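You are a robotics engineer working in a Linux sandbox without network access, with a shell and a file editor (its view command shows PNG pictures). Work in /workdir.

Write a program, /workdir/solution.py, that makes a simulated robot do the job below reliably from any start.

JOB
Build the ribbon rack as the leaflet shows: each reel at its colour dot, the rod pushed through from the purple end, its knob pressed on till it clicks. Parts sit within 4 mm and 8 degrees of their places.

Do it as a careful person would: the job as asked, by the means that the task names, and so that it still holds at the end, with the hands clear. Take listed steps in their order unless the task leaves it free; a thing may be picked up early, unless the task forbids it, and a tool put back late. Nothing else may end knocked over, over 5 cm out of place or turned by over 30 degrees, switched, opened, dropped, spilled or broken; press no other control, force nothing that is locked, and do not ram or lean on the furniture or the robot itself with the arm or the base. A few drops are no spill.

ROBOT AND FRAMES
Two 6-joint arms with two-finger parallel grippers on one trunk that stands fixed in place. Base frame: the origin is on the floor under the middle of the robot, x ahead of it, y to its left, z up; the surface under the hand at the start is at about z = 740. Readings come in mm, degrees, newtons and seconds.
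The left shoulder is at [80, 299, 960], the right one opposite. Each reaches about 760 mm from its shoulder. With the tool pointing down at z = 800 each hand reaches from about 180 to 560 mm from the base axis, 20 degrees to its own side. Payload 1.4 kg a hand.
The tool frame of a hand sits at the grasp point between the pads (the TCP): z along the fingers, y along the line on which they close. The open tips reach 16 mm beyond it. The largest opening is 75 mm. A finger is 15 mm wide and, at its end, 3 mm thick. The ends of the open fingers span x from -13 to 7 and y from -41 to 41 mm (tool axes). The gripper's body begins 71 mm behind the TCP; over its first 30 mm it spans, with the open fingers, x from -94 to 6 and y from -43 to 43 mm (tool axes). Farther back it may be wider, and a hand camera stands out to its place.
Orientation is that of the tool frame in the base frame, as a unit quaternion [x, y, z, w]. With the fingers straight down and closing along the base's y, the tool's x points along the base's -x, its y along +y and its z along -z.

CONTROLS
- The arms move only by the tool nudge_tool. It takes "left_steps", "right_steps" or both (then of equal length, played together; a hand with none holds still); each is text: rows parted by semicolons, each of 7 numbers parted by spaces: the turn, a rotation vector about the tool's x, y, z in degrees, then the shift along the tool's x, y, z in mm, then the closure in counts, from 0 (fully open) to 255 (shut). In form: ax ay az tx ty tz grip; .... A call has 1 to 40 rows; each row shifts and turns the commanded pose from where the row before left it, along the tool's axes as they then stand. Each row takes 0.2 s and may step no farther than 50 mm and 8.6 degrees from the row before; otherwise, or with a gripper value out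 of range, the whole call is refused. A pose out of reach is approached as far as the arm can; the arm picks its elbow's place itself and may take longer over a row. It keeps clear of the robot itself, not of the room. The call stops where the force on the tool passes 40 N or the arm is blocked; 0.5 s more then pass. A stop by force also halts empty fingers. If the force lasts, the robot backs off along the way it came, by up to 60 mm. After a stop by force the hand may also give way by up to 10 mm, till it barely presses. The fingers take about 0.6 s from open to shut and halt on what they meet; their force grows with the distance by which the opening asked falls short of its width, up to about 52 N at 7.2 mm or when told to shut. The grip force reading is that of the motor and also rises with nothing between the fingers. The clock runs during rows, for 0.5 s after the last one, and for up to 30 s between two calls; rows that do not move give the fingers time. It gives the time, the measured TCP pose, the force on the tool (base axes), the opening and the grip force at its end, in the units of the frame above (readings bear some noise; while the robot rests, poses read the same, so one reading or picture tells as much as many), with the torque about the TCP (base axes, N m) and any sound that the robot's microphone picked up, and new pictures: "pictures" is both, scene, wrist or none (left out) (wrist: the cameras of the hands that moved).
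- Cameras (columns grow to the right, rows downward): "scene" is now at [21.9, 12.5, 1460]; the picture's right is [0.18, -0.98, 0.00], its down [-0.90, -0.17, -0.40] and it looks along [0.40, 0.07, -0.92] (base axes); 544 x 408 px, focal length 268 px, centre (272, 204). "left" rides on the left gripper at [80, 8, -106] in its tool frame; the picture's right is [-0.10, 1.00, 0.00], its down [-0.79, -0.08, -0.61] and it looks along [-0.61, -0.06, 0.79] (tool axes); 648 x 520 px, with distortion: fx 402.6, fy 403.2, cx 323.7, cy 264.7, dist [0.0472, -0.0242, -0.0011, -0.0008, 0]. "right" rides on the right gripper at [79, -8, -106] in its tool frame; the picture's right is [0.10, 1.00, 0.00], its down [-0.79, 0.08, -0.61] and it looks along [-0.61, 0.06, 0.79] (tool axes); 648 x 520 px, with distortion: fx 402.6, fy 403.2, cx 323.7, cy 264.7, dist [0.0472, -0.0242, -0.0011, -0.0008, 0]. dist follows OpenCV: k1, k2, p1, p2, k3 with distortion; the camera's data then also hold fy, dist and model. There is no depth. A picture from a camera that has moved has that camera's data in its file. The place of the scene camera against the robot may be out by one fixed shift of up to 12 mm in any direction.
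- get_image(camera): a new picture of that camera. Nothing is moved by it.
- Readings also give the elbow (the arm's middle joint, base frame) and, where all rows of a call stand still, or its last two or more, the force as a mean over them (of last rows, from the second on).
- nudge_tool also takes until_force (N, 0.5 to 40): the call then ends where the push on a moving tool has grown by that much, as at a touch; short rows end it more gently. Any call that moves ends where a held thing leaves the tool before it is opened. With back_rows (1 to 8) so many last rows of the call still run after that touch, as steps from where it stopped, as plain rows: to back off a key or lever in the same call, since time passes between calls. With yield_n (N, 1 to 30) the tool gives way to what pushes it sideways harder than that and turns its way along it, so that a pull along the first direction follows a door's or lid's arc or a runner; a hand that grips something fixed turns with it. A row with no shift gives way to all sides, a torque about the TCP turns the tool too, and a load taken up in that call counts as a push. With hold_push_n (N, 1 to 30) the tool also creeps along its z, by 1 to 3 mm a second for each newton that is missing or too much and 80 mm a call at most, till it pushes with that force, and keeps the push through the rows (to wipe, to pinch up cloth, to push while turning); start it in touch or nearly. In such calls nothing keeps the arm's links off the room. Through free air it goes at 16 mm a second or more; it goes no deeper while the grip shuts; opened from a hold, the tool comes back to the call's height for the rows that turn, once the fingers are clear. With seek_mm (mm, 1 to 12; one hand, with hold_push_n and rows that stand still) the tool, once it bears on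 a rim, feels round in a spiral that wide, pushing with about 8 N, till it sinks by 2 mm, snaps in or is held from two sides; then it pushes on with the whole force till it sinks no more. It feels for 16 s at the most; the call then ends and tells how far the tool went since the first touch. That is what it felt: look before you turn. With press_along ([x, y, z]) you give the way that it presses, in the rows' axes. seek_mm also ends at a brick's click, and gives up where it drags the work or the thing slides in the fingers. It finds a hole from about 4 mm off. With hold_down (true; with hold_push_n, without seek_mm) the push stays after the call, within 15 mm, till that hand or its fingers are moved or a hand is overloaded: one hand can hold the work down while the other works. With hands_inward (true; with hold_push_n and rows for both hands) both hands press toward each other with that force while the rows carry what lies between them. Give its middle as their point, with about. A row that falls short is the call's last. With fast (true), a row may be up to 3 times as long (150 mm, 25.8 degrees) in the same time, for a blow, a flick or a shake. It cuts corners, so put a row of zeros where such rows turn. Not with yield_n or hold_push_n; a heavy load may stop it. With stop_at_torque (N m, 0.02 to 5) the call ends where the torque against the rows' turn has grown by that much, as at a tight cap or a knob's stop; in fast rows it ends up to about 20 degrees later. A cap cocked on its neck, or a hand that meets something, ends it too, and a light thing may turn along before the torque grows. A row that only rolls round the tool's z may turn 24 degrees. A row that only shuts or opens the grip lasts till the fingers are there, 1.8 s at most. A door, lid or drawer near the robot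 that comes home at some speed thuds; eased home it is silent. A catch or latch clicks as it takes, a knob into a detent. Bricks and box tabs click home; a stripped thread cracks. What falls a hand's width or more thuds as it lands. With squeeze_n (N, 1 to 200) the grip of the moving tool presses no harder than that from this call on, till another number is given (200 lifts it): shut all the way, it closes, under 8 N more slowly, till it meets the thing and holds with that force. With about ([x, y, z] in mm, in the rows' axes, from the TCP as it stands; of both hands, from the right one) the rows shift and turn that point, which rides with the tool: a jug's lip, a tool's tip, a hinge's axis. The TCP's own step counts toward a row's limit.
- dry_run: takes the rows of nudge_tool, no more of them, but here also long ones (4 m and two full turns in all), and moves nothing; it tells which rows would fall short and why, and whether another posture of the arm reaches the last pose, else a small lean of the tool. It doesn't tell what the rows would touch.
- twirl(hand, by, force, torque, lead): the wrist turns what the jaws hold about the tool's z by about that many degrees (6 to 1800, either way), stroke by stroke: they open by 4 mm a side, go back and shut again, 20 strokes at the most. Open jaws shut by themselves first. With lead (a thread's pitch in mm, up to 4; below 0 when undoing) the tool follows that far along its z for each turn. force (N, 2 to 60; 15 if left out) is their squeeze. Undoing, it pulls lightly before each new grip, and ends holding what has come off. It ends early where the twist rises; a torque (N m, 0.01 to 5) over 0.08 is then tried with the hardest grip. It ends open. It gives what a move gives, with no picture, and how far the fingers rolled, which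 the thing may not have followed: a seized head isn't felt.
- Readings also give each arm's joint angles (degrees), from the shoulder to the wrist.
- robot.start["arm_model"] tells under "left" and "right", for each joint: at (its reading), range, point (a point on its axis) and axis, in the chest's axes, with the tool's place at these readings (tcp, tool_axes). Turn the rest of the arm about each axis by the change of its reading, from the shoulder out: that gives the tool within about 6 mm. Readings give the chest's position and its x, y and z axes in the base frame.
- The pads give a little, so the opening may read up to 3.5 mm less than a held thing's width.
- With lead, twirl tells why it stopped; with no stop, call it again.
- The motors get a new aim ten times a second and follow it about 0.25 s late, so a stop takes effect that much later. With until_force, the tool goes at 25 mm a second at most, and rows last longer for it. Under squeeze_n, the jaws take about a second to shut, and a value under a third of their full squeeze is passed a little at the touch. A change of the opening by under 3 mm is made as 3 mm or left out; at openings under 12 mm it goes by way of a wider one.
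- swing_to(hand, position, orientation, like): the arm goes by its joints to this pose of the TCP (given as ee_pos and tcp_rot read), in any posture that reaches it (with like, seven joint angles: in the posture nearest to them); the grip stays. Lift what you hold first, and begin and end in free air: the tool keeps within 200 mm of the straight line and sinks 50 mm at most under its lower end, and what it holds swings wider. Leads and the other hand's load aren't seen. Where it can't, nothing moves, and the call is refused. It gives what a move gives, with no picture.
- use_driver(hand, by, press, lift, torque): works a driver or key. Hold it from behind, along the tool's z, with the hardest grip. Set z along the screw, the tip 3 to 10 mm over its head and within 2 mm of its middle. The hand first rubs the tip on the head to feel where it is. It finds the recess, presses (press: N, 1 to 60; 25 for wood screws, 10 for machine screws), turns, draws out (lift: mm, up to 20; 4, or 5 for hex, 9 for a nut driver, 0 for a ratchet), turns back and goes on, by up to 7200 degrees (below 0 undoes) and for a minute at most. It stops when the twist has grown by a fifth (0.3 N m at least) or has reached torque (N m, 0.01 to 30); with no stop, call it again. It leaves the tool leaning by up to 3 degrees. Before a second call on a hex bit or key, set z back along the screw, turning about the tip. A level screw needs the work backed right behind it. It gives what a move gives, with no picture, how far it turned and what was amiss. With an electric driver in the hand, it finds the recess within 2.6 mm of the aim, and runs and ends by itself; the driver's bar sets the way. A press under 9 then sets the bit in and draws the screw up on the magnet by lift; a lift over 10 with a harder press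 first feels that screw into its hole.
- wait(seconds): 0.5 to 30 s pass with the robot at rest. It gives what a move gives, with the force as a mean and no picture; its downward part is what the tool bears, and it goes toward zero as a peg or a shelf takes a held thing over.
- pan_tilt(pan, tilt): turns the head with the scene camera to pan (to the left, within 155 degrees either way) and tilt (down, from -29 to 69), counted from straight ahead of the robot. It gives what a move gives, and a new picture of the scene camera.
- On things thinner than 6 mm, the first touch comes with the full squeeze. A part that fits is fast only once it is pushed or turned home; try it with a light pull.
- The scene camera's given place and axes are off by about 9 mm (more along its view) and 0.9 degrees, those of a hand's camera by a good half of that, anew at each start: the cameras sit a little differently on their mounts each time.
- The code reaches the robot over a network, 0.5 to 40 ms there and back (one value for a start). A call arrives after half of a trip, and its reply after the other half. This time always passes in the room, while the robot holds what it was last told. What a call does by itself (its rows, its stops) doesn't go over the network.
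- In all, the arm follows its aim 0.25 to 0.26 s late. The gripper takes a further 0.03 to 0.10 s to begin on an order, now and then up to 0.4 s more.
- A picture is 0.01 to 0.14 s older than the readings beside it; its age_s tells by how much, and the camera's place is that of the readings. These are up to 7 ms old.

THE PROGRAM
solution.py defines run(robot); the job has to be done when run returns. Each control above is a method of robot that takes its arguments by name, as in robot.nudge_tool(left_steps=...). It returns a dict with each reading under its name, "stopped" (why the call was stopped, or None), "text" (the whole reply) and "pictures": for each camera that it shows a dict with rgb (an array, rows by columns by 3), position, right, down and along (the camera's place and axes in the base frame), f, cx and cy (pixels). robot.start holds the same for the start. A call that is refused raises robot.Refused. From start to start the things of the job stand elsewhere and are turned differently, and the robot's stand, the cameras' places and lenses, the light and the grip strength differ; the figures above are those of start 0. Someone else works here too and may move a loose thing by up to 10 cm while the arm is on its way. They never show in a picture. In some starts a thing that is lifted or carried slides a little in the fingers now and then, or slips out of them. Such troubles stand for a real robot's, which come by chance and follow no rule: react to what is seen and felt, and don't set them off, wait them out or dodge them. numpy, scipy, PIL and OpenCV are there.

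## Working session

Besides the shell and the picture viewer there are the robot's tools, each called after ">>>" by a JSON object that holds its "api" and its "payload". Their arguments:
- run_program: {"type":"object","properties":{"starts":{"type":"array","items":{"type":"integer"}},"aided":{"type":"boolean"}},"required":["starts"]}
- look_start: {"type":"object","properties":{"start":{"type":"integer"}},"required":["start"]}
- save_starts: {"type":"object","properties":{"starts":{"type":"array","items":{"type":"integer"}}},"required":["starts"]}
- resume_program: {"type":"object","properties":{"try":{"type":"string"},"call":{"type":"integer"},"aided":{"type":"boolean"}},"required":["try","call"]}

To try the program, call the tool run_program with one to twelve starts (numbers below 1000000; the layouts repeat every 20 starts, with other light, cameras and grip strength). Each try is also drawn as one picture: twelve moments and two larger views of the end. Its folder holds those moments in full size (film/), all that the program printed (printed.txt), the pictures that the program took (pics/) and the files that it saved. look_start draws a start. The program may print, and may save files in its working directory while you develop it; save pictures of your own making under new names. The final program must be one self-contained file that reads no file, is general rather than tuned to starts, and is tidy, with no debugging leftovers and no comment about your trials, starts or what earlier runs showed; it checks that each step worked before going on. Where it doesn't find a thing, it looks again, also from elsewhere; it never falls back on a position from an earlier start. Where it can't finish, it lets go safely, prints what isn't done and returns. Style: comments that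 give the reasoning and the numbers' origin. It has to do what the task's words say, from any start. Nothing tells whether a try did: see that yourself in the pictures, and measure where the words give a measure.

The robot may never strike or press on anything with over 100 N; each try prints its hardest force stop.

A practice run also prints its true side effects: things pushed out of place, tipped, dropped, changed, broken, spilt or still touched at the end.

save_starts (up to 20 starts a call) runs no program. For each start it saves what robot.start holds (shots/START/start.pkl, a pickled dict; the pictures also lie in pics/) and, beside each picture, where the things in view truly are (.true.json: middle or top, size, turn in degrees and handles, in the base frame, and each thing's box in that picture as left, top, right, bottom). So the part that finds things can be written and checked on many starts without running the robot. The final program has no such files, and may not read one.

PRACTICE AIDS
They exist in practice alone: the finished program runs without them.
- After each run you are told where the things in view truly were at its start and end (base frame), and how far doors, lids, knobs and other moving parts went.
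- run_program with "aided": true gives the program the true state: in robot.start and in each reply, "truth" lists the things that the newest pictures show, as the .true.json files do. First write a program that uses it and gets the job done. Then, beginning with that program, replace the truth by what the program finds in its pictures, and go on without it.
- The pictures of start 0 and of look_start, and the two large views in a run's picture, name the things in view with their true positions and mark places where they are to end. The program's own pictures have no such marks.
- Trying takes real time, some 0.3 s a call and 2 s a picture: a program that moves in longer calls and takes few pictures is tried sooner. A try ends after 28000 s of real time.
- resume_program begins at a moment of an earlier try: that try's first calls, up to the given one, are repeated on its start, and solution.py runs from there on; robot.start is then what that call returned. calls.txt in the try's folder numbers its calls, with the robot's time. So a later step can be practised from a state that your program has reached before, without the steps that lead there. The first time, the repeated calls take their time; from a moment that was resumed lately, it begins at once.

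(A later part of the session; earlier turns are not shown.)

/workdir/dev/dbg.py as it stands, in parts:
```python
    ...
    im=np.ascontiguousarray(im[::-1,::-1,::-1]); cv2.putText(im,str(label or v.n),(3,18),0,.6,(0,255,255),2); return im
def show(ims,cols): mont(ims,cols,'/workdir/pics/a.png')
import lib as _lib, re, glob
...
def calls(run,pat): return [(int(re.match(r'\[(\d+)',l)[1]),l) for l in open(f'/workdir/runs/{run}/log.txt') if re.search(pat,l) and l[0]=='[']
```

>>> {"api": "run_program", "payload": {"starts": [417,420,421,422,423,432,433,436,437,438,439]}}

```text
start 417: the program ran to its end; ended at 1123 s after 868 calls; force stops 0; side effects: none; picture: runs/040_start417/film.png
truly, at the start (base frame, mm): rack divider middle [278.0, -120.0, 777.0], turned -90.0 degrees; end plate middle [278.0, -170.0, 777.0], turned -90.0 degrees; rack divider middle [278.0, -220.0, 777.0], turned -90.0 degrees; rack divider middle [378.0, -120.0, 777.0], turned -90.0 degrees; rack divider middle [378.0, -170.0, 777.0], turned -90.0 degrees; end plate middle [378.0, -220.0, 777.0], turned -90.0 degrees; ribbon reel middle [288.0, 315.0, 776.0], turned 179.0 degrees; ribbon reel middle [393.0, 315.0, 776.0], turned 178.0 degrees; ribbon reel middle [288.0, 365.0, 776.0], turned 179.0 degrees; ribbon reel middle [393.0, 365.0, 776.0], turned 178.0 degrees; ribbon reel middle [288.0, 265.0, 776.0], turned 178.0 degrees; rack rod middle [493.0, 57.0, 766.0], turned 0.0 degrees; end knob middle [493.0, 243.0, 759.0], turned -93.0 degrees; rack base middle [359.0, 85.0, 761.0], turned -90.0 degrees; ribbon project board middle [373.0, 70.0, 753.0], turned -90.0 degrees
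truly, at the end (base frame, mm): rack divider middle [361.0, 133.0, 780.0], turned -90.0 degrees; end plate middle [361.0, 167.0, 780.0], turned -90.0 degrees; rack divider middle [361.0, 101.0, 780.0], turned -90.0 degrees; rack divider middle [361.0, 71.0, 780.0], turned -90.0 degrees; rack divider middle [361.0, 40.0, 780.0], turned -90.0 degrees; end plate middle [362.0, 5.0, 780.0], turned -89.0 degrees; ribbon reel middle [361.0, 147.0, 794.0], turned -180.0 degrees; ribbon reel middle [362.0, 115.0, 794.0], turned -180.0 degrees; ribbon reel middle [362.0, 87.0, 794.0], turned -180.0 degrees; ribbon reel middle [362.0, 57.0, 794.0], turned -180.0 degrees; ribbon reel middle [362.0, 26.0, 794.0], turned -180.0 degrees; rack rod middle [362.0, 81.0, 793.0], turned 0.0 degrees; end knob middle [361.0, 185.0, 793.0], turned -180.0 degrees; rack base middle [358.0, 86.0, 761.0], turned -90.0 degrees; ribbon project board middle [373.0, 70.0, 753.0], turned -90.0 degrees
The rack is built.

start 420: the program ran to its end; ended at 1040 s after 821 calls; force stops 0; side effects: none; picture: runs/040_start420/film.png
truly, at the start (base frame, mm): rack divider middle [228.0, -170.0, 777.0], turned -90.0 degrees; end plate middle [228.0, -220.0, 777.0], turned -90.0 degrees; rack divider middle [228.0, -270.0, 777.0], turned -90.0 degrees; rack divider middle [328.0, -170.0, 777.0], turned -90.0 degrees; rack divider middle [328.0, -220.0, 777.0], turned -90.0 degrees; end plate middle [328.0, -270.0, 777.0], turned -90.0 degrees; ribbon reel middle [238.0, 265.0, 776.0], turned 179.0 degrees; ribbon reel middle [343.0, 265.0, 776.0], turned 178.0 degrees; ribbon reel middle [238.0, 315.0, 776.0], turned 179.0 degrees; ribbon reel middle [343.0, 315.0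, 776.0], turned 178.0 degrees; ribbon reel middle [238.0, 215.0, 776.0], turned 178.0 degrees; rack rod middle [443.0, 7.0, 766.0], turned 0.0 degrees; end knob middle [443.0, 193.0, 759.0], turned -93.0 degrees; rack base middle [309.0, 35.0, 761.0], turned -90.0 degrees; ribbon project board middle [323.0, 20.0, 753.0], turned -90.0 degrees; leaflet middle [614.0, 42.0, 873.0], turned -92.0 degrees
truly, at the end (base frame, mm): rack divider middle [311.0, 52.0, 780.0], turned -90.0 degrees; end plate middle [313.0, 117.0, 780.0], turned -90.0 degrees; rack divider middle [312.0, 83.0, 780.0], turned -90.0 degrees; rack divider middle [311.0, -10.0, 780.0], turned -90.0 degrees; rack divider middle [311.0, 21.0, 780.0], turned -90.0 degrees; end plate middle [312.0, -44.0, 780.0], turned -90.0 degrees; ribbon reel middle [312.0, 100.0, 794.0], turned 180.0 degrees; ribbon reel middle [312.0, 67.0, 794.0], turned 0.0 degrees; ribbon reel middle [312.0, 35.0, 794.0], turned 180.0 degrees; ribbon reel middle [312.0, 5.0, 794.0], turned 180.0 degrees; ribbon reel middle [312.0, -24.0, 794.0], turned 0.0 degrees; rack rod middle [312.0, 32.0, 793.0], turned 0.0 degrees; end knob middle [313.0, 136.0, 793.0], turned 180.0 degrees; rack base middle [308.0, 37.0, 761.0], turned -90.0 degrees; ribbon project board middle [323.0, 20.0, 753.0], turned -90.0 degrees
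The rack is built.

start 421: the program ran to its end; ended at 1005 s after 777 calls; force stops 0; side effects: none; picture: runs/040_start421/film.png
truly, at the start (base frame, mm): rack divider middle [328.0, -120.0, 777.0], turned -90.0 degrees; end plate middle [328.0, -170.0, 777.0], turned -90.0 degrees; rack divider middle [328.0, -220.0, 777.0], turned -90.0 degrees; rack divider middle [428.0, -120.0, 777.0], turned -90.0 degrees; rack divider middle [428.0, -170.0, 777.0], turned -90.0 degrees; end plate middle [428.0, -220.0, 777.0], turned -90.0 degrees; ribbon reel middle [338.0, 315.0, 776.0], turned 179.0 degrees; ribbon reel middle [443.0, 315.0, 776.0], turned 178.0 degrees; ribbon reel middle [338.0, 365.0, 776.0], turned 179.0 degrees; ribbon reel middle [443.0, 365.0, 776.0], turned 178.0 degrees; ribbon reel middle [338.0, 265.0, 776.0], turned 178.0 degrees; rack rod middle [543.0, 57.0, 766.0], turned 0.0 degrees; end knob middle [543.0, 243.0, 759.0], turned -93.0 degrees; rack base middle [409.0, 85.0, 761.0], turned -90.0 degrees; ribbon project board middle [423.0, 70.0, 753.0], turned -90.0 degrees
truly, at the end (base frame, mm): rack divider middle [412.0, 101.0, 780.0], turned -90.0 degrees; end plate middle [413.0, 166.0, 780.0], turned -90.0 degrees; rack divider middle [413.0, 132.0, 780.0], turned -90.0 degrees; rack divider middle [412.0, 39.0, 780.0], turned -90.0 degrees; rack divider middle [412.0, 70.0, 780.0], turned -90.0 degrees; end plate middle [413.0, 5.0, 780.0], turned -90.0 degrees; ribbon reel middle [413.0, 149.0, 794.0], turned 180.0 degrees; ribbon reel middle [413.0, 115.0, 794.0], turned 180.0 degrees; ribbon reel middle [412.0, 84.0, 794.0], turned 0.0 degrees; ribbon reel middle [412.0, 53.0, 794.0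], turned 180.0 degrees; ribbon reel middle [412.0, 25.0, 794.0], turned 180.0 degrees; rack rod middle [413.0, 80.0, 793.0], turned 0.0 degrees; end knob middle [413.0, 184.0, 793.0], turned 180.0 degrees; rack base middle [408.0, 85.0, 761.0], turned -90.0 degrees; ribbon project board middle [423.0, 70.0, 753.0], turned -90.0 degrees
The rack is built.

start 422: the program ran to its end; ended at 1179 s after 908 calls; force stops 0; side effects: none; picture: runs/040_start422/film.png
truly, at the start (base frame, mm): rack divider middle [428.0, -120.0, 777.0], turned -90.0 degrees; end plate middle [428.0, -170.0, 777.0], turned -90.0 degrees; rack divider middle [428.0, -220.0, 777.0], turned -90.0 degrees; rack divider middle [528.0, -120.0, 777.0], turned -90.0 degrees; rack divider middle [528.0, -170.0, 777.0], turned -90.0 degrees; end plate middle [528.0, -220.0, 777.0], turned -90.0 degrees; ribbon reel middle [438.0, 315.0, 776.0], turned 179.0 degrees; ribbon reel middle [543.0, 315.0, 776.0], turned 178.0 degrees; ribbon reel middle [438.0, 365.0, 776.0], turned 179.0 degrees; ribbon reel middle [543.0, 365.0, 776.0], turned 178.0 degrees; ribbon reel middle [438.0, 265.0, 776.0], turned 178.0 degrees; rack rod middle [643.0, 57.0, 766.0], turned 0.0 degrees; end knob middle [643.0, 243.0, 759.0], turned -93.0 degrees; rack base middle [509.0, 85.0, 761.0], turned -90.0 degrees; ribbon project board middle [523.0, 70.0, 753.0], turned -90.0 degrees
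truly, at the end (base frame, mm): rack divider middle [513.0, 101.0, 780.0], turned -90.0 degrees; end plate middle [513.0, 166.0, 780.0], turned -90.0 degrees; rack divider middle [513.0, 132.0, 780.0], turned -90.0 degrees; rack divider middle [513.0, 39.0, 780.0], turned -90.0 degrees; rack divider middle [513.0, 70.0, 780.0], turned -90.0 degrees; end plate middle [512.0, 5.0, 780.0], turned -90.0 degrees; ribbon reel middle [513.0, 149.0, 794.0], turned 0.0 degrees; ribbon reel middle [513.0, 115.0, 794.0], turned 180.0 degrees; ribbon reel middle [512.0, 84.0, 794.0], turned 0.0 degrees; ribbon reel middle [512.0, 53.0, 794.0], turned 0.0 degrees; ribbon reel middle [512.0, 25.0, 794.0], turned 0.0 degrees; rack rod middle [513.0, 81.0, 793.0], turned 0.0 degrees; end knob middle [513.0, 185.0, 793.0], turned 0.0 degrees; rack base middle [508.0, 85.0, 761.0], turned -90.0 degrees
The rack is built.

start 423: the program ran to its end; ended at 1134 s after 864 calls; force stops 0; side effects: none; picture: runs/040_start423/film.png
truly, at the start (base frame, mm): rack divider middle [378.0, -170.0, 777.0], turned -90.0 degrees; end plate middle [378.0, -220.0, 777.0], turned -90.0 degrees; rack divider middle [378.0, -270.0, 777.0], turned -90.0 degrees; rack divider middle [478.0, -170.0, 777.0], turned -90.0 degrees; rack divider middle [478.0, -220.0, 777.0], turned -90.0 degrees; end plate middle [478.0, -270.0, 777.0], turned -90.0 degrees; ribbon reel middle [388.0, 265.0, 776.0], turned 179.0 degrees; ribbon reel middle [493.0, 265.0, 776.0], turned 178.0 degrees; ribbon reel middle [388.0, 315.0, 776.0], turned 179.0 degrees; ribbon reel middle [493.0, 315.0, 776.0], turned 178.0 degrees; ribbon reel middle [388.0, 215.0, 776.0], turned 178.0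 degrees; rack rod middle [593.0, 7.0, 766.0], turned 0.0 degrees; end knob middle [593.0, 193.0, 759.0], turned -93.0 degrees; rack base middle [459.0, 35.0, 761.0], turned -90.0 degrees; ribbon project board middle [473.0, 20.0, 753.0], turned -90.0 degrees
truly, at the end (base frame, mm): rack divider middle [462.0, 80.0, 780.0], turned -90.0 degrees; end plate middle [463.0, 114.0, 780.0], turned -90.0 degrees; rack divider middle [462.0, 49.0, 780.0], turned -90.0 degrees; rack divider middle [462.0, -12.0, 780.0], turned -90.0 degrees; rack divider middle [462.0, 18.0, 780.0], turned -90.0 degrees; end plate middle [463.0, -47.0, 780.0], turned -90.0 degrees; ribbon reel middle [462.0, 95.0, 794.0], turned -180.0 degrees; ribbon reel middle [462.0, 66.0, 794.0], turned -180.0 degrees; ribbon reel middle [462.0, 35.0, 794.0], turned 0.0 degrees; ribbon reel middle [462.0, 4.0, 794.0], turned 0.0 degrees; ribbon reel middle [463.0, -26.0, 794.0], turned 0.0 degrees; rack rod middle [463.0, 27.0, 793.0], turned 0.0 degrees; end knob middle [463.0, 131.0, 793.0], turned 179.0 degrees; rack base middle [458.0, 34.0, 761.0], turned -90.0 degrees
The rack is built.

start 432: the program ran to its end; ended at 1284 s after 989 calls; force stops 0; side effects: none; picture: runs/040_start432/film.png
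truly, at the start (base frame, mm): rack divider middle [428.0, -120.0, 777.0], turned -90.0 degrees; end plate middle [428.0, -170.0, 777.0], turned -90.0 degrees; rack divider middle [428.0, -220.0, 777.0], turned -90.0 degrees; rack divider middle [528.0, -120.0, 777.0], turned -90.0 degrees; rack divider middle [528.0, -170.0, 777.0], turned -90.0 degrees; end plate middle [528.0, -220.0, 777.0], turned -90.0 degrees; ribbon reel middle [438.0, 315.0, 776.0], turned 179.0 degrees; ribbon reel middle [543.0, 315.0, 776.0], turned 178.0 degrees; ribbon reel middle [438.0, 365.0, 776.0], turned 179.0 degrees; ribbon reel middle [543.0, 365.0, 776.0], turned 178.0 degrees; ribbon reel middle [438.0, 265.0, 776.0], turned 178.0 degrees; rack rod middle [643.0, 57.0, 766.0], turned 0.0 degrees
truly, at the end (base frame, mm): rack divider middle [512.0, 132.0, 780.0], turned -90.0 degrees; end plate middle [512.0, 166.0, 780.0], turned -90.0 degrees; rack divider middle [512.0, 101.0, 780.0], turned -90.0 degrees; rack divider middle [512.0, 39.0, 780.0], turned -90.0 degrees; rack divider middle [512.0, 70.0, 780.0], turned -90.0 degrees; end plate middle [513.0, 4.0, 780.0], turned -90.0 degrees; ribbon reel middle [512.0, 149.0, 794.0], turned -180.0 degrees; ribbon reel middle [512.0, 116.0, 794.0], turned 0.0 degrees; ribbon reel middle [512.0, 87.0, 794.0], turned 0.0 degrees; ribbon reel middle [512.0, 53.0, 794.0], turned 0.0 degrees; ribbon reel middle [512.0, 25.0, 794.0], turned 0.0 degrees; rack rod middle [512.0, 80.0, 793.0], turned 0.0 degrees; end knob middle [512.0, 184.0, 793.0], turned 0.0 degrees; rack base middle [508.0, 85.0, 761.0], turned -90.0 degrees
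The rack is built.

start 433: the program ran to its end; ended at 1094 s after 833 calls; force stops 0; side effects: none; picture: runs/040_start433/film.png
truly, at the start (base frame, mm): rack divider middle [328.0, -120.0, 777.0], turned -90.0 degrees; end plate middle [328.0, -170.0, 777.0], turned -90.0 degrees; rack divider middle [328.0, -220.0, 777.0], turned -90.0 degrees; rack divider middle [428.0, -120.0, 777.0], turned -90.0 degrees; rack divider middle [428.0, -170.0, 777.0], turned -90.0 degrees; end plate middle [428.0, -220.0, 777.0], turned -90.0 degrees; ribbon reel middle [338.0, 315.0, 776.0], turned 179.0 degrees; ribbon reel middle [443.0, 315.0, 776.0], turned 178.0 degrees; ribbon reel middle [338.0, 365.0, 776.0], turned 179.0 degrees; ribbon reel middle [443.0, 365.0, 776.0], turned 178.0 degrees; ribbon reel middle [338.0, 265.0, 776.0], turned 178.0 degrees; rack rod middle [543.0, 57.0, 766.0], turned 0.0 degrees; end knob middle [543.0, 243.0, 759.0], turned -93.0 degrees; rack base middle [409.0, 85.0, 761.0], turned -90.0 degrees; ribbon project board middle [423.0, 70.0, 753.0], turned -90.0 degrees
truly, at the end (base frame, mm): rack divider middle [413.0, 135.0, 780.0], turned -90.0 degrees; end plate middle [413.0, 169.0, 780.0], turned -90.0 degrees; rack divider middle [412.0, 104.0, 780.0], turned -90.0 degrees; rack divider middle [412.0, 42.0, 780.0], turned -90.0 degrees; rack divider middle [412.0, 73.0, 780.0], turned -90.0 degrees; end plate middle [413.0, 8.0, 780.0], turned -90.0 degrees; ribbon reel middle [412.0, 150.0, 794.0], turned 0.0 degrees; ribbon reel middle [412.0, 119.0, 794.0], turned -180.0 degrees; ribbon reel middle [412.0, 87.0, 794.0], turned -180.0 degrees; ribbon reel middle [413.0, 56.0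, 794.0], turned -180.0 degrees; ribbon reel middle [413.0, 28.0, 794.0], turned -180.0 degrees; rack rod middle [413.0, 84.0, 793.0], turned 0.0 degrees; end knob middle [413.0, 188.0, 793.0], turned 180.0 degrees; rack base middle [408.0, 89.0, 761.0], turned -90.0 degrees; ribbon project board middle [423.0, 70.0, 753.0], turned -90.0 degrees
The rack is built.

start 436: the program ran to its end; ended at 1146 s after 898 calls; force stops 0; side effects: none; picture: runs/040_start436/film.png
truly, at the start (base frame, mm): rack divider middle [378.0, -120.0, 777.0], turned -90.0 degrees; end plate middle [378.0, -170.0, 777.0], turned -90.0 degrees; rack divider middle [378.0, -220.0, 777.0], turned -90.0 degrees; rack divider middle [478.0, -120.0, 777.0], turned -90.0 degrees; rack divider middle [478.0, -170.0, 777.0], turned -90.0 degrees; end plate middle [478.0, -220.0, 777.0], turned -90.0 degrees; ribbon reel middle [388.0, 315.0, 776.0], turned 179.0 degrees; ribbon reel middle [493.0, 315.0, 776.0], turned 178.0 degrees; ribbon reel middle [388.0, 365.0, 776.0], turned 179.0 degrees; ribbon reel middle [388.0, 265.0, 776.0], turned 178.0 degrees; rack rod middle [593.0, 57.0, 766.0], turned 0.0 degrees; end knob middle [593.0, 243.0, 759.0], turned -93.0 degrees; rack base middle [459.0, 85.0, 761.0], turned -90.0 degrees; ribbon project board middle [473.0, 70.0, 753.0], turned -90.0 degrees
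truly, at the end (base frame, mm): rack divider middle [462.0, 100.0, 780.0], turned -89.0 degrees; end plate middle [461.0, 165.0, 780.0], turned -89.0 degrees; rack divider middle [462.0, 132.0, 780.0], turned -89.0 degrees; rack divider middle [463.0, 39.0, 780.0], turned -89.0 degrees; rack divider middle [462.0, 69.0, 780.0], turned -89.0 degrees; end plate middle [463.0, 4.0, 780.0], turned -89.0 degrees; ribbon reel middle [461.0, 147.0, 794.0], turned -179.0 degrees; ribbon reel middle [462.0, 114.0, 794.0], turned -179.0 degrees; ribbon reel middle [462.0, 83.0, 794.0], turned -179.0 degrees; ribbon reel middle [462.0, 53.0, 794.0], turned 1.0 degrees; ribbon reel middle [463.0, 25.0, 794.0], turned -179.0 degrees; rack rod middle [462.0, 79.0, 793.0], turned 1.0 degrees; end knob middle [461.0, 183.0, 793.0], turned 1.0 degrees; rack base middle [458.0, 85.0, 761.0], turned -89.0 degrees; ribbon project board middle [473.0, 70.0, 753.0], turned -90.0 degrees
The rack is built.

start 437: the program ran to its end; ended at 1102 s after 875 calls; force stops 0; side effects: none; picture: runs/040_start437/film.png
truly, at the start (base frame, mm): rack divider middle [278.0, -120.0, 777.0], turned -90.0 degrees; end plate middle [278.0, -170.0, 777.0], turned -90.0 degrees; rack divider middle [278.0, -220.0, 777.0], turned -90.0 degrees; rack divider middle [378.0, -120.0, 777.0], turned -90.0 degrees; rack divider middle [378.0, -170.0, 777.0], turned -90.0 degrees; end plate middle [378.0, -220.0, 777.0], turned -90.0 degrees; ribbon reel middle [288.0, 315.0, 776.0], turned 179.0 degrees; ribbon reel middle [393.0, 315.0, 776.0], turned 178.0 degrees; ribbon reel middle [288.0, 365.0, 776.0], turned 179.0 degrees; ribbon reel middle [393.0, 365.0,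 776.0], turned 178.0 degrees; ribbon reel middle [288.0, 265.0, 776.0], turned 178.0 degrees; rack rod middle [493.0, 57.0, 766.0], turned 0.0 degrees; end knob middle [493.0, 243.0, 759.0], turned -93.0 degrees; rack base middle [359.0, 85.0, 761.0], turned -90.0 degrees; ribbon project board middle [373.0, 70.0, 753.0], turned -90.0 degrees; leaflet middle [702.0, 44.0, 873.0], turned -99.0 degrees
truly, at the end (base frame, mm): rack divider middle [362.0, 133.0, 780.0], turned -90.0 degrees; end plate middle [362.0, 167.0, 780.0], turned -90.0 degrees; rack divider middle [361.0, 102.0, 780.0], turned -90.0 degrees; rack divider middle [361.0, 40.0, 780.0], turned -90.0 degrees; rack divider middle [361.0, 71.0, 780.0], turned -90.0 degrees; end plate middle [362.0, 5.0, 780.0], turned -90.0 degrees; ribbon reel middle [362.0, 149.0, 794.0], turned 180.0 degrees; ribbon reel middle [362.0, 117.0, 794.0], turned 180.0 degrees; ribbon reel middle [362.0, 86.0, 794.0], turned 180.0 degrees; ribbon reel middle [362.0, 54.0, 794.0], turned 180.0 degrees; ribbon reel middle [362.0, 26.0, 794.0], turned 180.0 degrees; rack rod middle [362.0, 81.0, 793.0], turned 0.0 degrees; end knob middle [362.0, 185.0, 793.0], turned 178.0 degrees; rack base middle [358.0, 86.0, 761.0], turned -90.0 degrees; ribbon project board middle [373.0, 70.0, 753.0], turned -90.0 degrees
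The rack is built.

start 438: the program ran to its end; ended at 957 s after 759 calls; force stops 0; side effects: none; picture: runs/040_start438/film.png
truly, at the start (base frame, mm): rack divider middle [328.0, -170.0, 777.0], turned -90.0 degrees; end plate middle [328.0, -220.0, 777.0], turned -90.0 degrees; rack divider middle [328.0, -270.0, 777.0], turned -90.0 degrees; rack divider middle [428.0, -170.0, 777.0], turned -90.0 degrees; rack divider middle [428.0, -220.0, 777.0], turned -90.0 degrees; end plate middle [428.0, -270.0, 777.0], turned -90.0 degrees; ribbon reel middle [338.0, 265.0, 776.0], turned 179.0 degrees; ribbon reel middle [443.0, 265.0, 776.0], turned 178.0 degrees; ribbon reel middle [338.0, 315.0, 776.0], turned 179.0 degrees; ribbon reel middle [443.0, 315.0, 776.0], turned 178.0 degrees; ribbon reel middle [338.0, 215.0, 776.0], turned 178.0 degrees; rack rod middle [543.0, 7.0, 766.0], turned 0.0 degrees; end knob middle [543.0, 193.0, 759.0], turned -93.0 degrees; rack base middle [409.0, 35.0, 761.0], turned -90.0 degrees; ribbon project board middle [423.0, 20.0, 753.0], turned -90.0 degrees
truly, at the end (base frame, mm): rack divider middle [412.0, 51.0, 780.0], turned -90.0 degrees; end plate middle [413.0, 116.0, 780.0], turned -90.0 degrees; rack divider middle [412.0, 82.0, 780.0], turned -90.0 degrees; rack divider middle [412.0, -11.0, 780.0], turned -90.0 degrees; rack divider middle [412.0, 20.0, 780.0], turned -90.0 degrees; end plate middle [413.0, -45.0, 780.0], turned -90.0 degrees; ribbon reel middle [413.0, 98.0, 794.0], turned 180.0 degrees; ribbon reel middle [413.0, 65.0, 794.0], turned 180.0 degrees; ribbon reel middle [413.0, 35.0, 794.0], turned 180.0 degrees; ribbon reel middle [412.0, 4.0, 794.0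], turned 0.0 degrees; ribbon reel middle [412.0, -25.0, 794.0], turned 0.0 degrees; rack rod middle [413.0, 30.0, 793.0], turned 0.0 degrees; end knob middle [413.0, 134.0, 793.0], turned 180.0 degrees; rack base middle [409.0, 35.0, 761.0], turned -90.0 degrees
The rack is built.

start 439: the program ran to its end; ended at 968 s after 776 calls; force stops 0; side effects: none; picture: runs/040_start439/film.png
truly, at the start (base frame, mm): rack divider middle [228.0, -170.0, 777.0], turned -90.0 degrees; end plate middle [228.0, -220.0, 777.0], turned -90.0 degrees; rack divider middle [228.0, -270.0, 777.0], turned -90.0 degrees; rack divider middle [328.0, -170.0, 777.0], turned -90.0 degrees; rack divider middle [328.0, -220.0, 777.0], turned -90.0 degrees; end plate middle [328.0, -270.0, 777.0], turned -90.0 degrees; ribbon reel middle [238.0, 265.0, 776.0], turned 179.0 degrees; ribbon reel middle [343.0, 265.0, 776.0], turned 178.0 degrees; ribbon reel middle [238.0, 315.0, 776.0], turned 179.0 degrees; ribbon reel middle [343.0, 315.0, 776.0], turned 178.0 degrees; ribbon reel middle [238.0, 215.0, 776.0], turned 178.0 degrees; rack rod middle [443.0, 7.0, 766.0], turned 0.0 degrees; end knob middle [443.0, 193.0, 759.0], turned -93.0 degrees; rack base middle [309.0, 35.0, 761.0], turned -90.0 degrees; ribbon project board middle [323.0, 20.0, 753.0], turned -90.0 degrees; leaflet middle [622.0, -56.0, 873.0], turned -91.0 degrees
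truly, at the end (base frame, mm): rack divider middle [312.0, 82.0, 780.0], turned -90.0 degrees; end plate middle [312.0, 117.0, 780.0], turned -90.0 degrees; rack divider middle [312.0, 51.0, 780.0], turned -90.0 degrees; rack divider middle [312.0, 20.0, 780.0], turned -90.0 degrees; rack divider middle [311.0, -10.0, 780.0], turned -90.0 degrees; end plate middle [312.0, -44.0, 780.0], turned -90.0 degrees; ribbon reel middle [312.0, 97.0, 794.0], turned 0.0 degrees; ribbon reel middle [312.0, 65.0, 794.0], turned 180.0 degrees; ribbon reel middle [312.0, 34.0, 794.0], turned 180.0 degrees; ribbon reel middle [312.0, 4.0, 794.0], turned 180.0 degrees; ribbon reel middle [312.0, -24.0, 794.0], turned 180.0 degrees; rack rod middle [312.0, 31.0, 793.0], turned 0.0 degrees; end knob middle [312.0, 136.0, 793.0], turned 180.0 degrees; rack base middle [308.0, 36.0, 761.0], turned -90.0 degrees; ribbon project board middle [323.0, 20.0, 753.0], turned -90.0 degrees
The rack is built.
```

```bash
cd /workdir; cmp solution.py runs/040_start439/solution.py && echo same; python - <<'P'
import glob,cv2,numpy as np,re
ims=[]
for d in sorted(glob.glob('runs/040_*')):
    L=[l.split() for l in open(d+'/calls.txt') if l[0].isdigit()]
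    w=[(L[i][0],L[i][1],L[i-1][3],round(float(L[i][1])-float(L[i-1][1]),1)) for i in range(1,len(L)) if L[i][3]=='wait']
    print(d[-3:],w)
    im=cv2.imread(sorted(glob.glob(d+'/film/*.png'))[-1]); ims.append((d[-3:],im))
print(ims[0][1].shape)
out=[]
for n,im in ims:
    f=im.astype(float); m=(f[...,0]>1.5*f[...,2]+15)&(f[...,0]>1.3*f[...,1])
    ys,xs=np.nonzero(m); u,v=int(np.median(xs)),int(np.median(ys))
    c=cv2.resize(cv2.copyMakeBorder(im,80,80,80,80,0)[v+40:v+120,u+10:u+130],None,fx=3.2,fy=3.2,interpolation=cv2.INTER_CUBIC); cv2.putText(c,n,(4,20),0,.7,(0,255,255),2); out.append(c)
out.append(out[0]*0)
cv2.imwrite('pics/a.png',np.vstack([np.hstack(out[i:i+4]) for i in (0,4,8)]))
P
```

```text
same
417 [('78', '116.8', 'nudge_tool', 1.5)]
420 [('563', '734.5', 'nudge_tool', 1.5)]
421 []
422 []
423 [('76', '114.2', 'nudge_tool', 1.5), ('403', '542.5', 'nudge_tool', 1.5)]
432 []
433 []
436 []
437 []
438 []
439 []
(400, 640, 3)
```

View /workdir/pics/a.png

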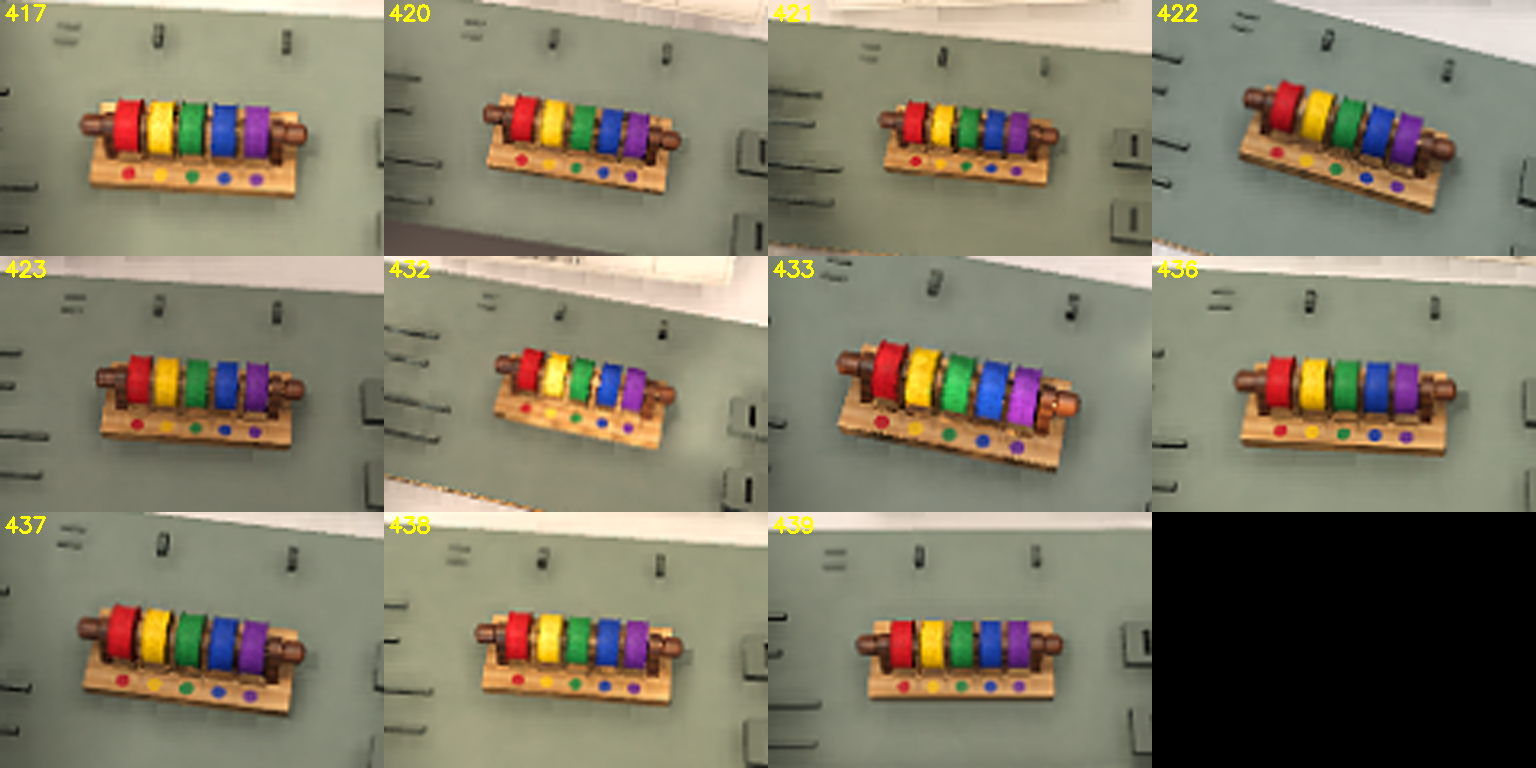

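```bash
cd /workdir; python - <<'P'
import glob,cv2,numpy as np
rows=[]
for run,call in ('040_start417',78),('040_start420',563),('040_start423',76),('040_start423',403):
    L=[l.split() for l in open(f'runs/{run}/calls.txt') if l[0].isdigit()]
    k=sum(l[3]=='get_image' for l in L if int(l[0])<call)
    fs=sorted((f for f in glob.glob(f'runs/{run}/pics/*.png') if not f.split('/')[-1].startswith('000')),key=lambda f:int(f.split('/')[-1].split('_')[0]))
    print(run,call,[l[3] for l in L[call-9:call]],len(fs),sum(l[3]=='get_image' for l in L))
    r=[]
    for f in fs[k-1:k+4]:
        im=cv2.resize(cv2.imread(f),None,fx=.5,fy=.5,interpolation=cv2.INTER_AREA); cv2.putText(im,run[-3:]+' '+f.split('/')[-1][:-4],(4,18),0,.6,(0,255,255),2); r.append(im)
    rows.append(np.hstack(r))
cv2.imwrite('pics/a.png',np.vstack(rows))
P
```

```text
040_start417 78 ['nudge_tool', 'nudge_tool', 'nudge_tool', 'nudge_tool', 'nudge_tool', 'nudge_tool', 'dry_run', 'nudge_tool', 'wait'] 190 190
040_start420 563 ['get_image', 'nudge_tool', 'nudge_tool', 'nudge_tool', 'nudge_tool', 'nudge_tool', 'dry_run', 'nudge_tool', 'wait'] 182 182
040_start423 76 ['nudge_tool', 'get_image', 'nudge_tool', 'nudge_tool', 'nudge_tool', 'nudge_tool', 'nudge_tool', 'nudge_tool', 'wait'] 179 179
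040_start423 403 ['dry_run', 'nudge_tool', 'get_image', 'nudge_tool', 'nudge_tool', 'nudge_tool', 'nudge_tool', 'nudge_tool', 'wait'] 179 179
```

View /workdir/pics/a.png

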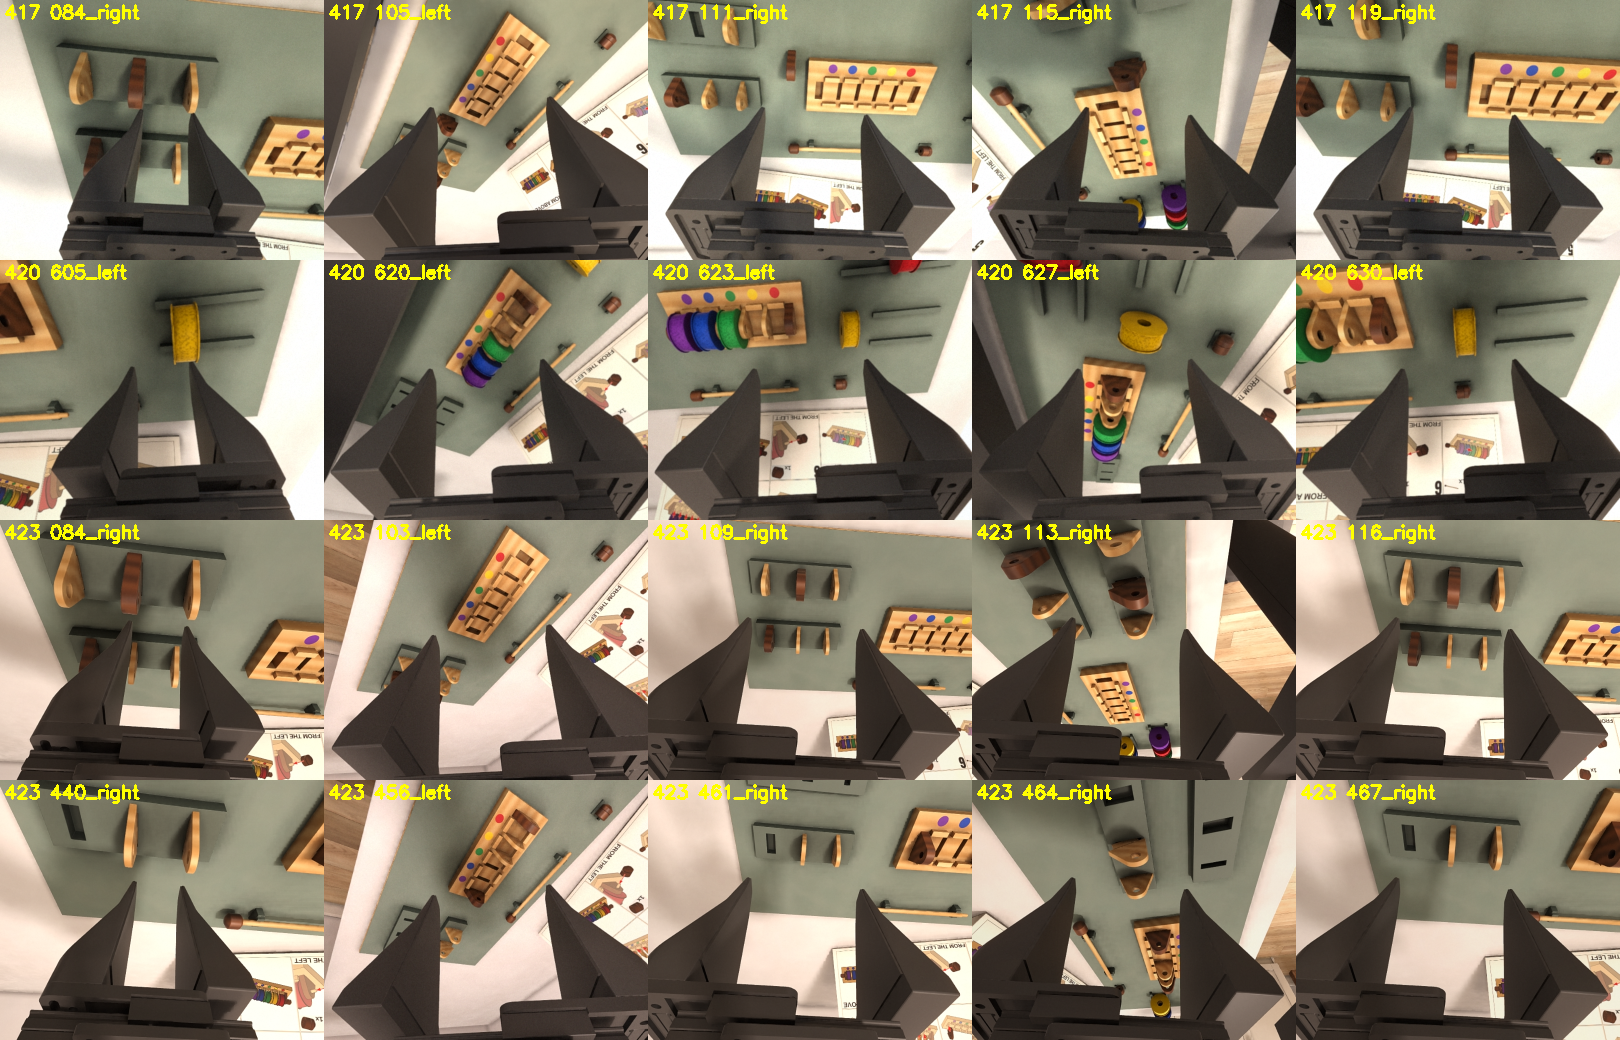

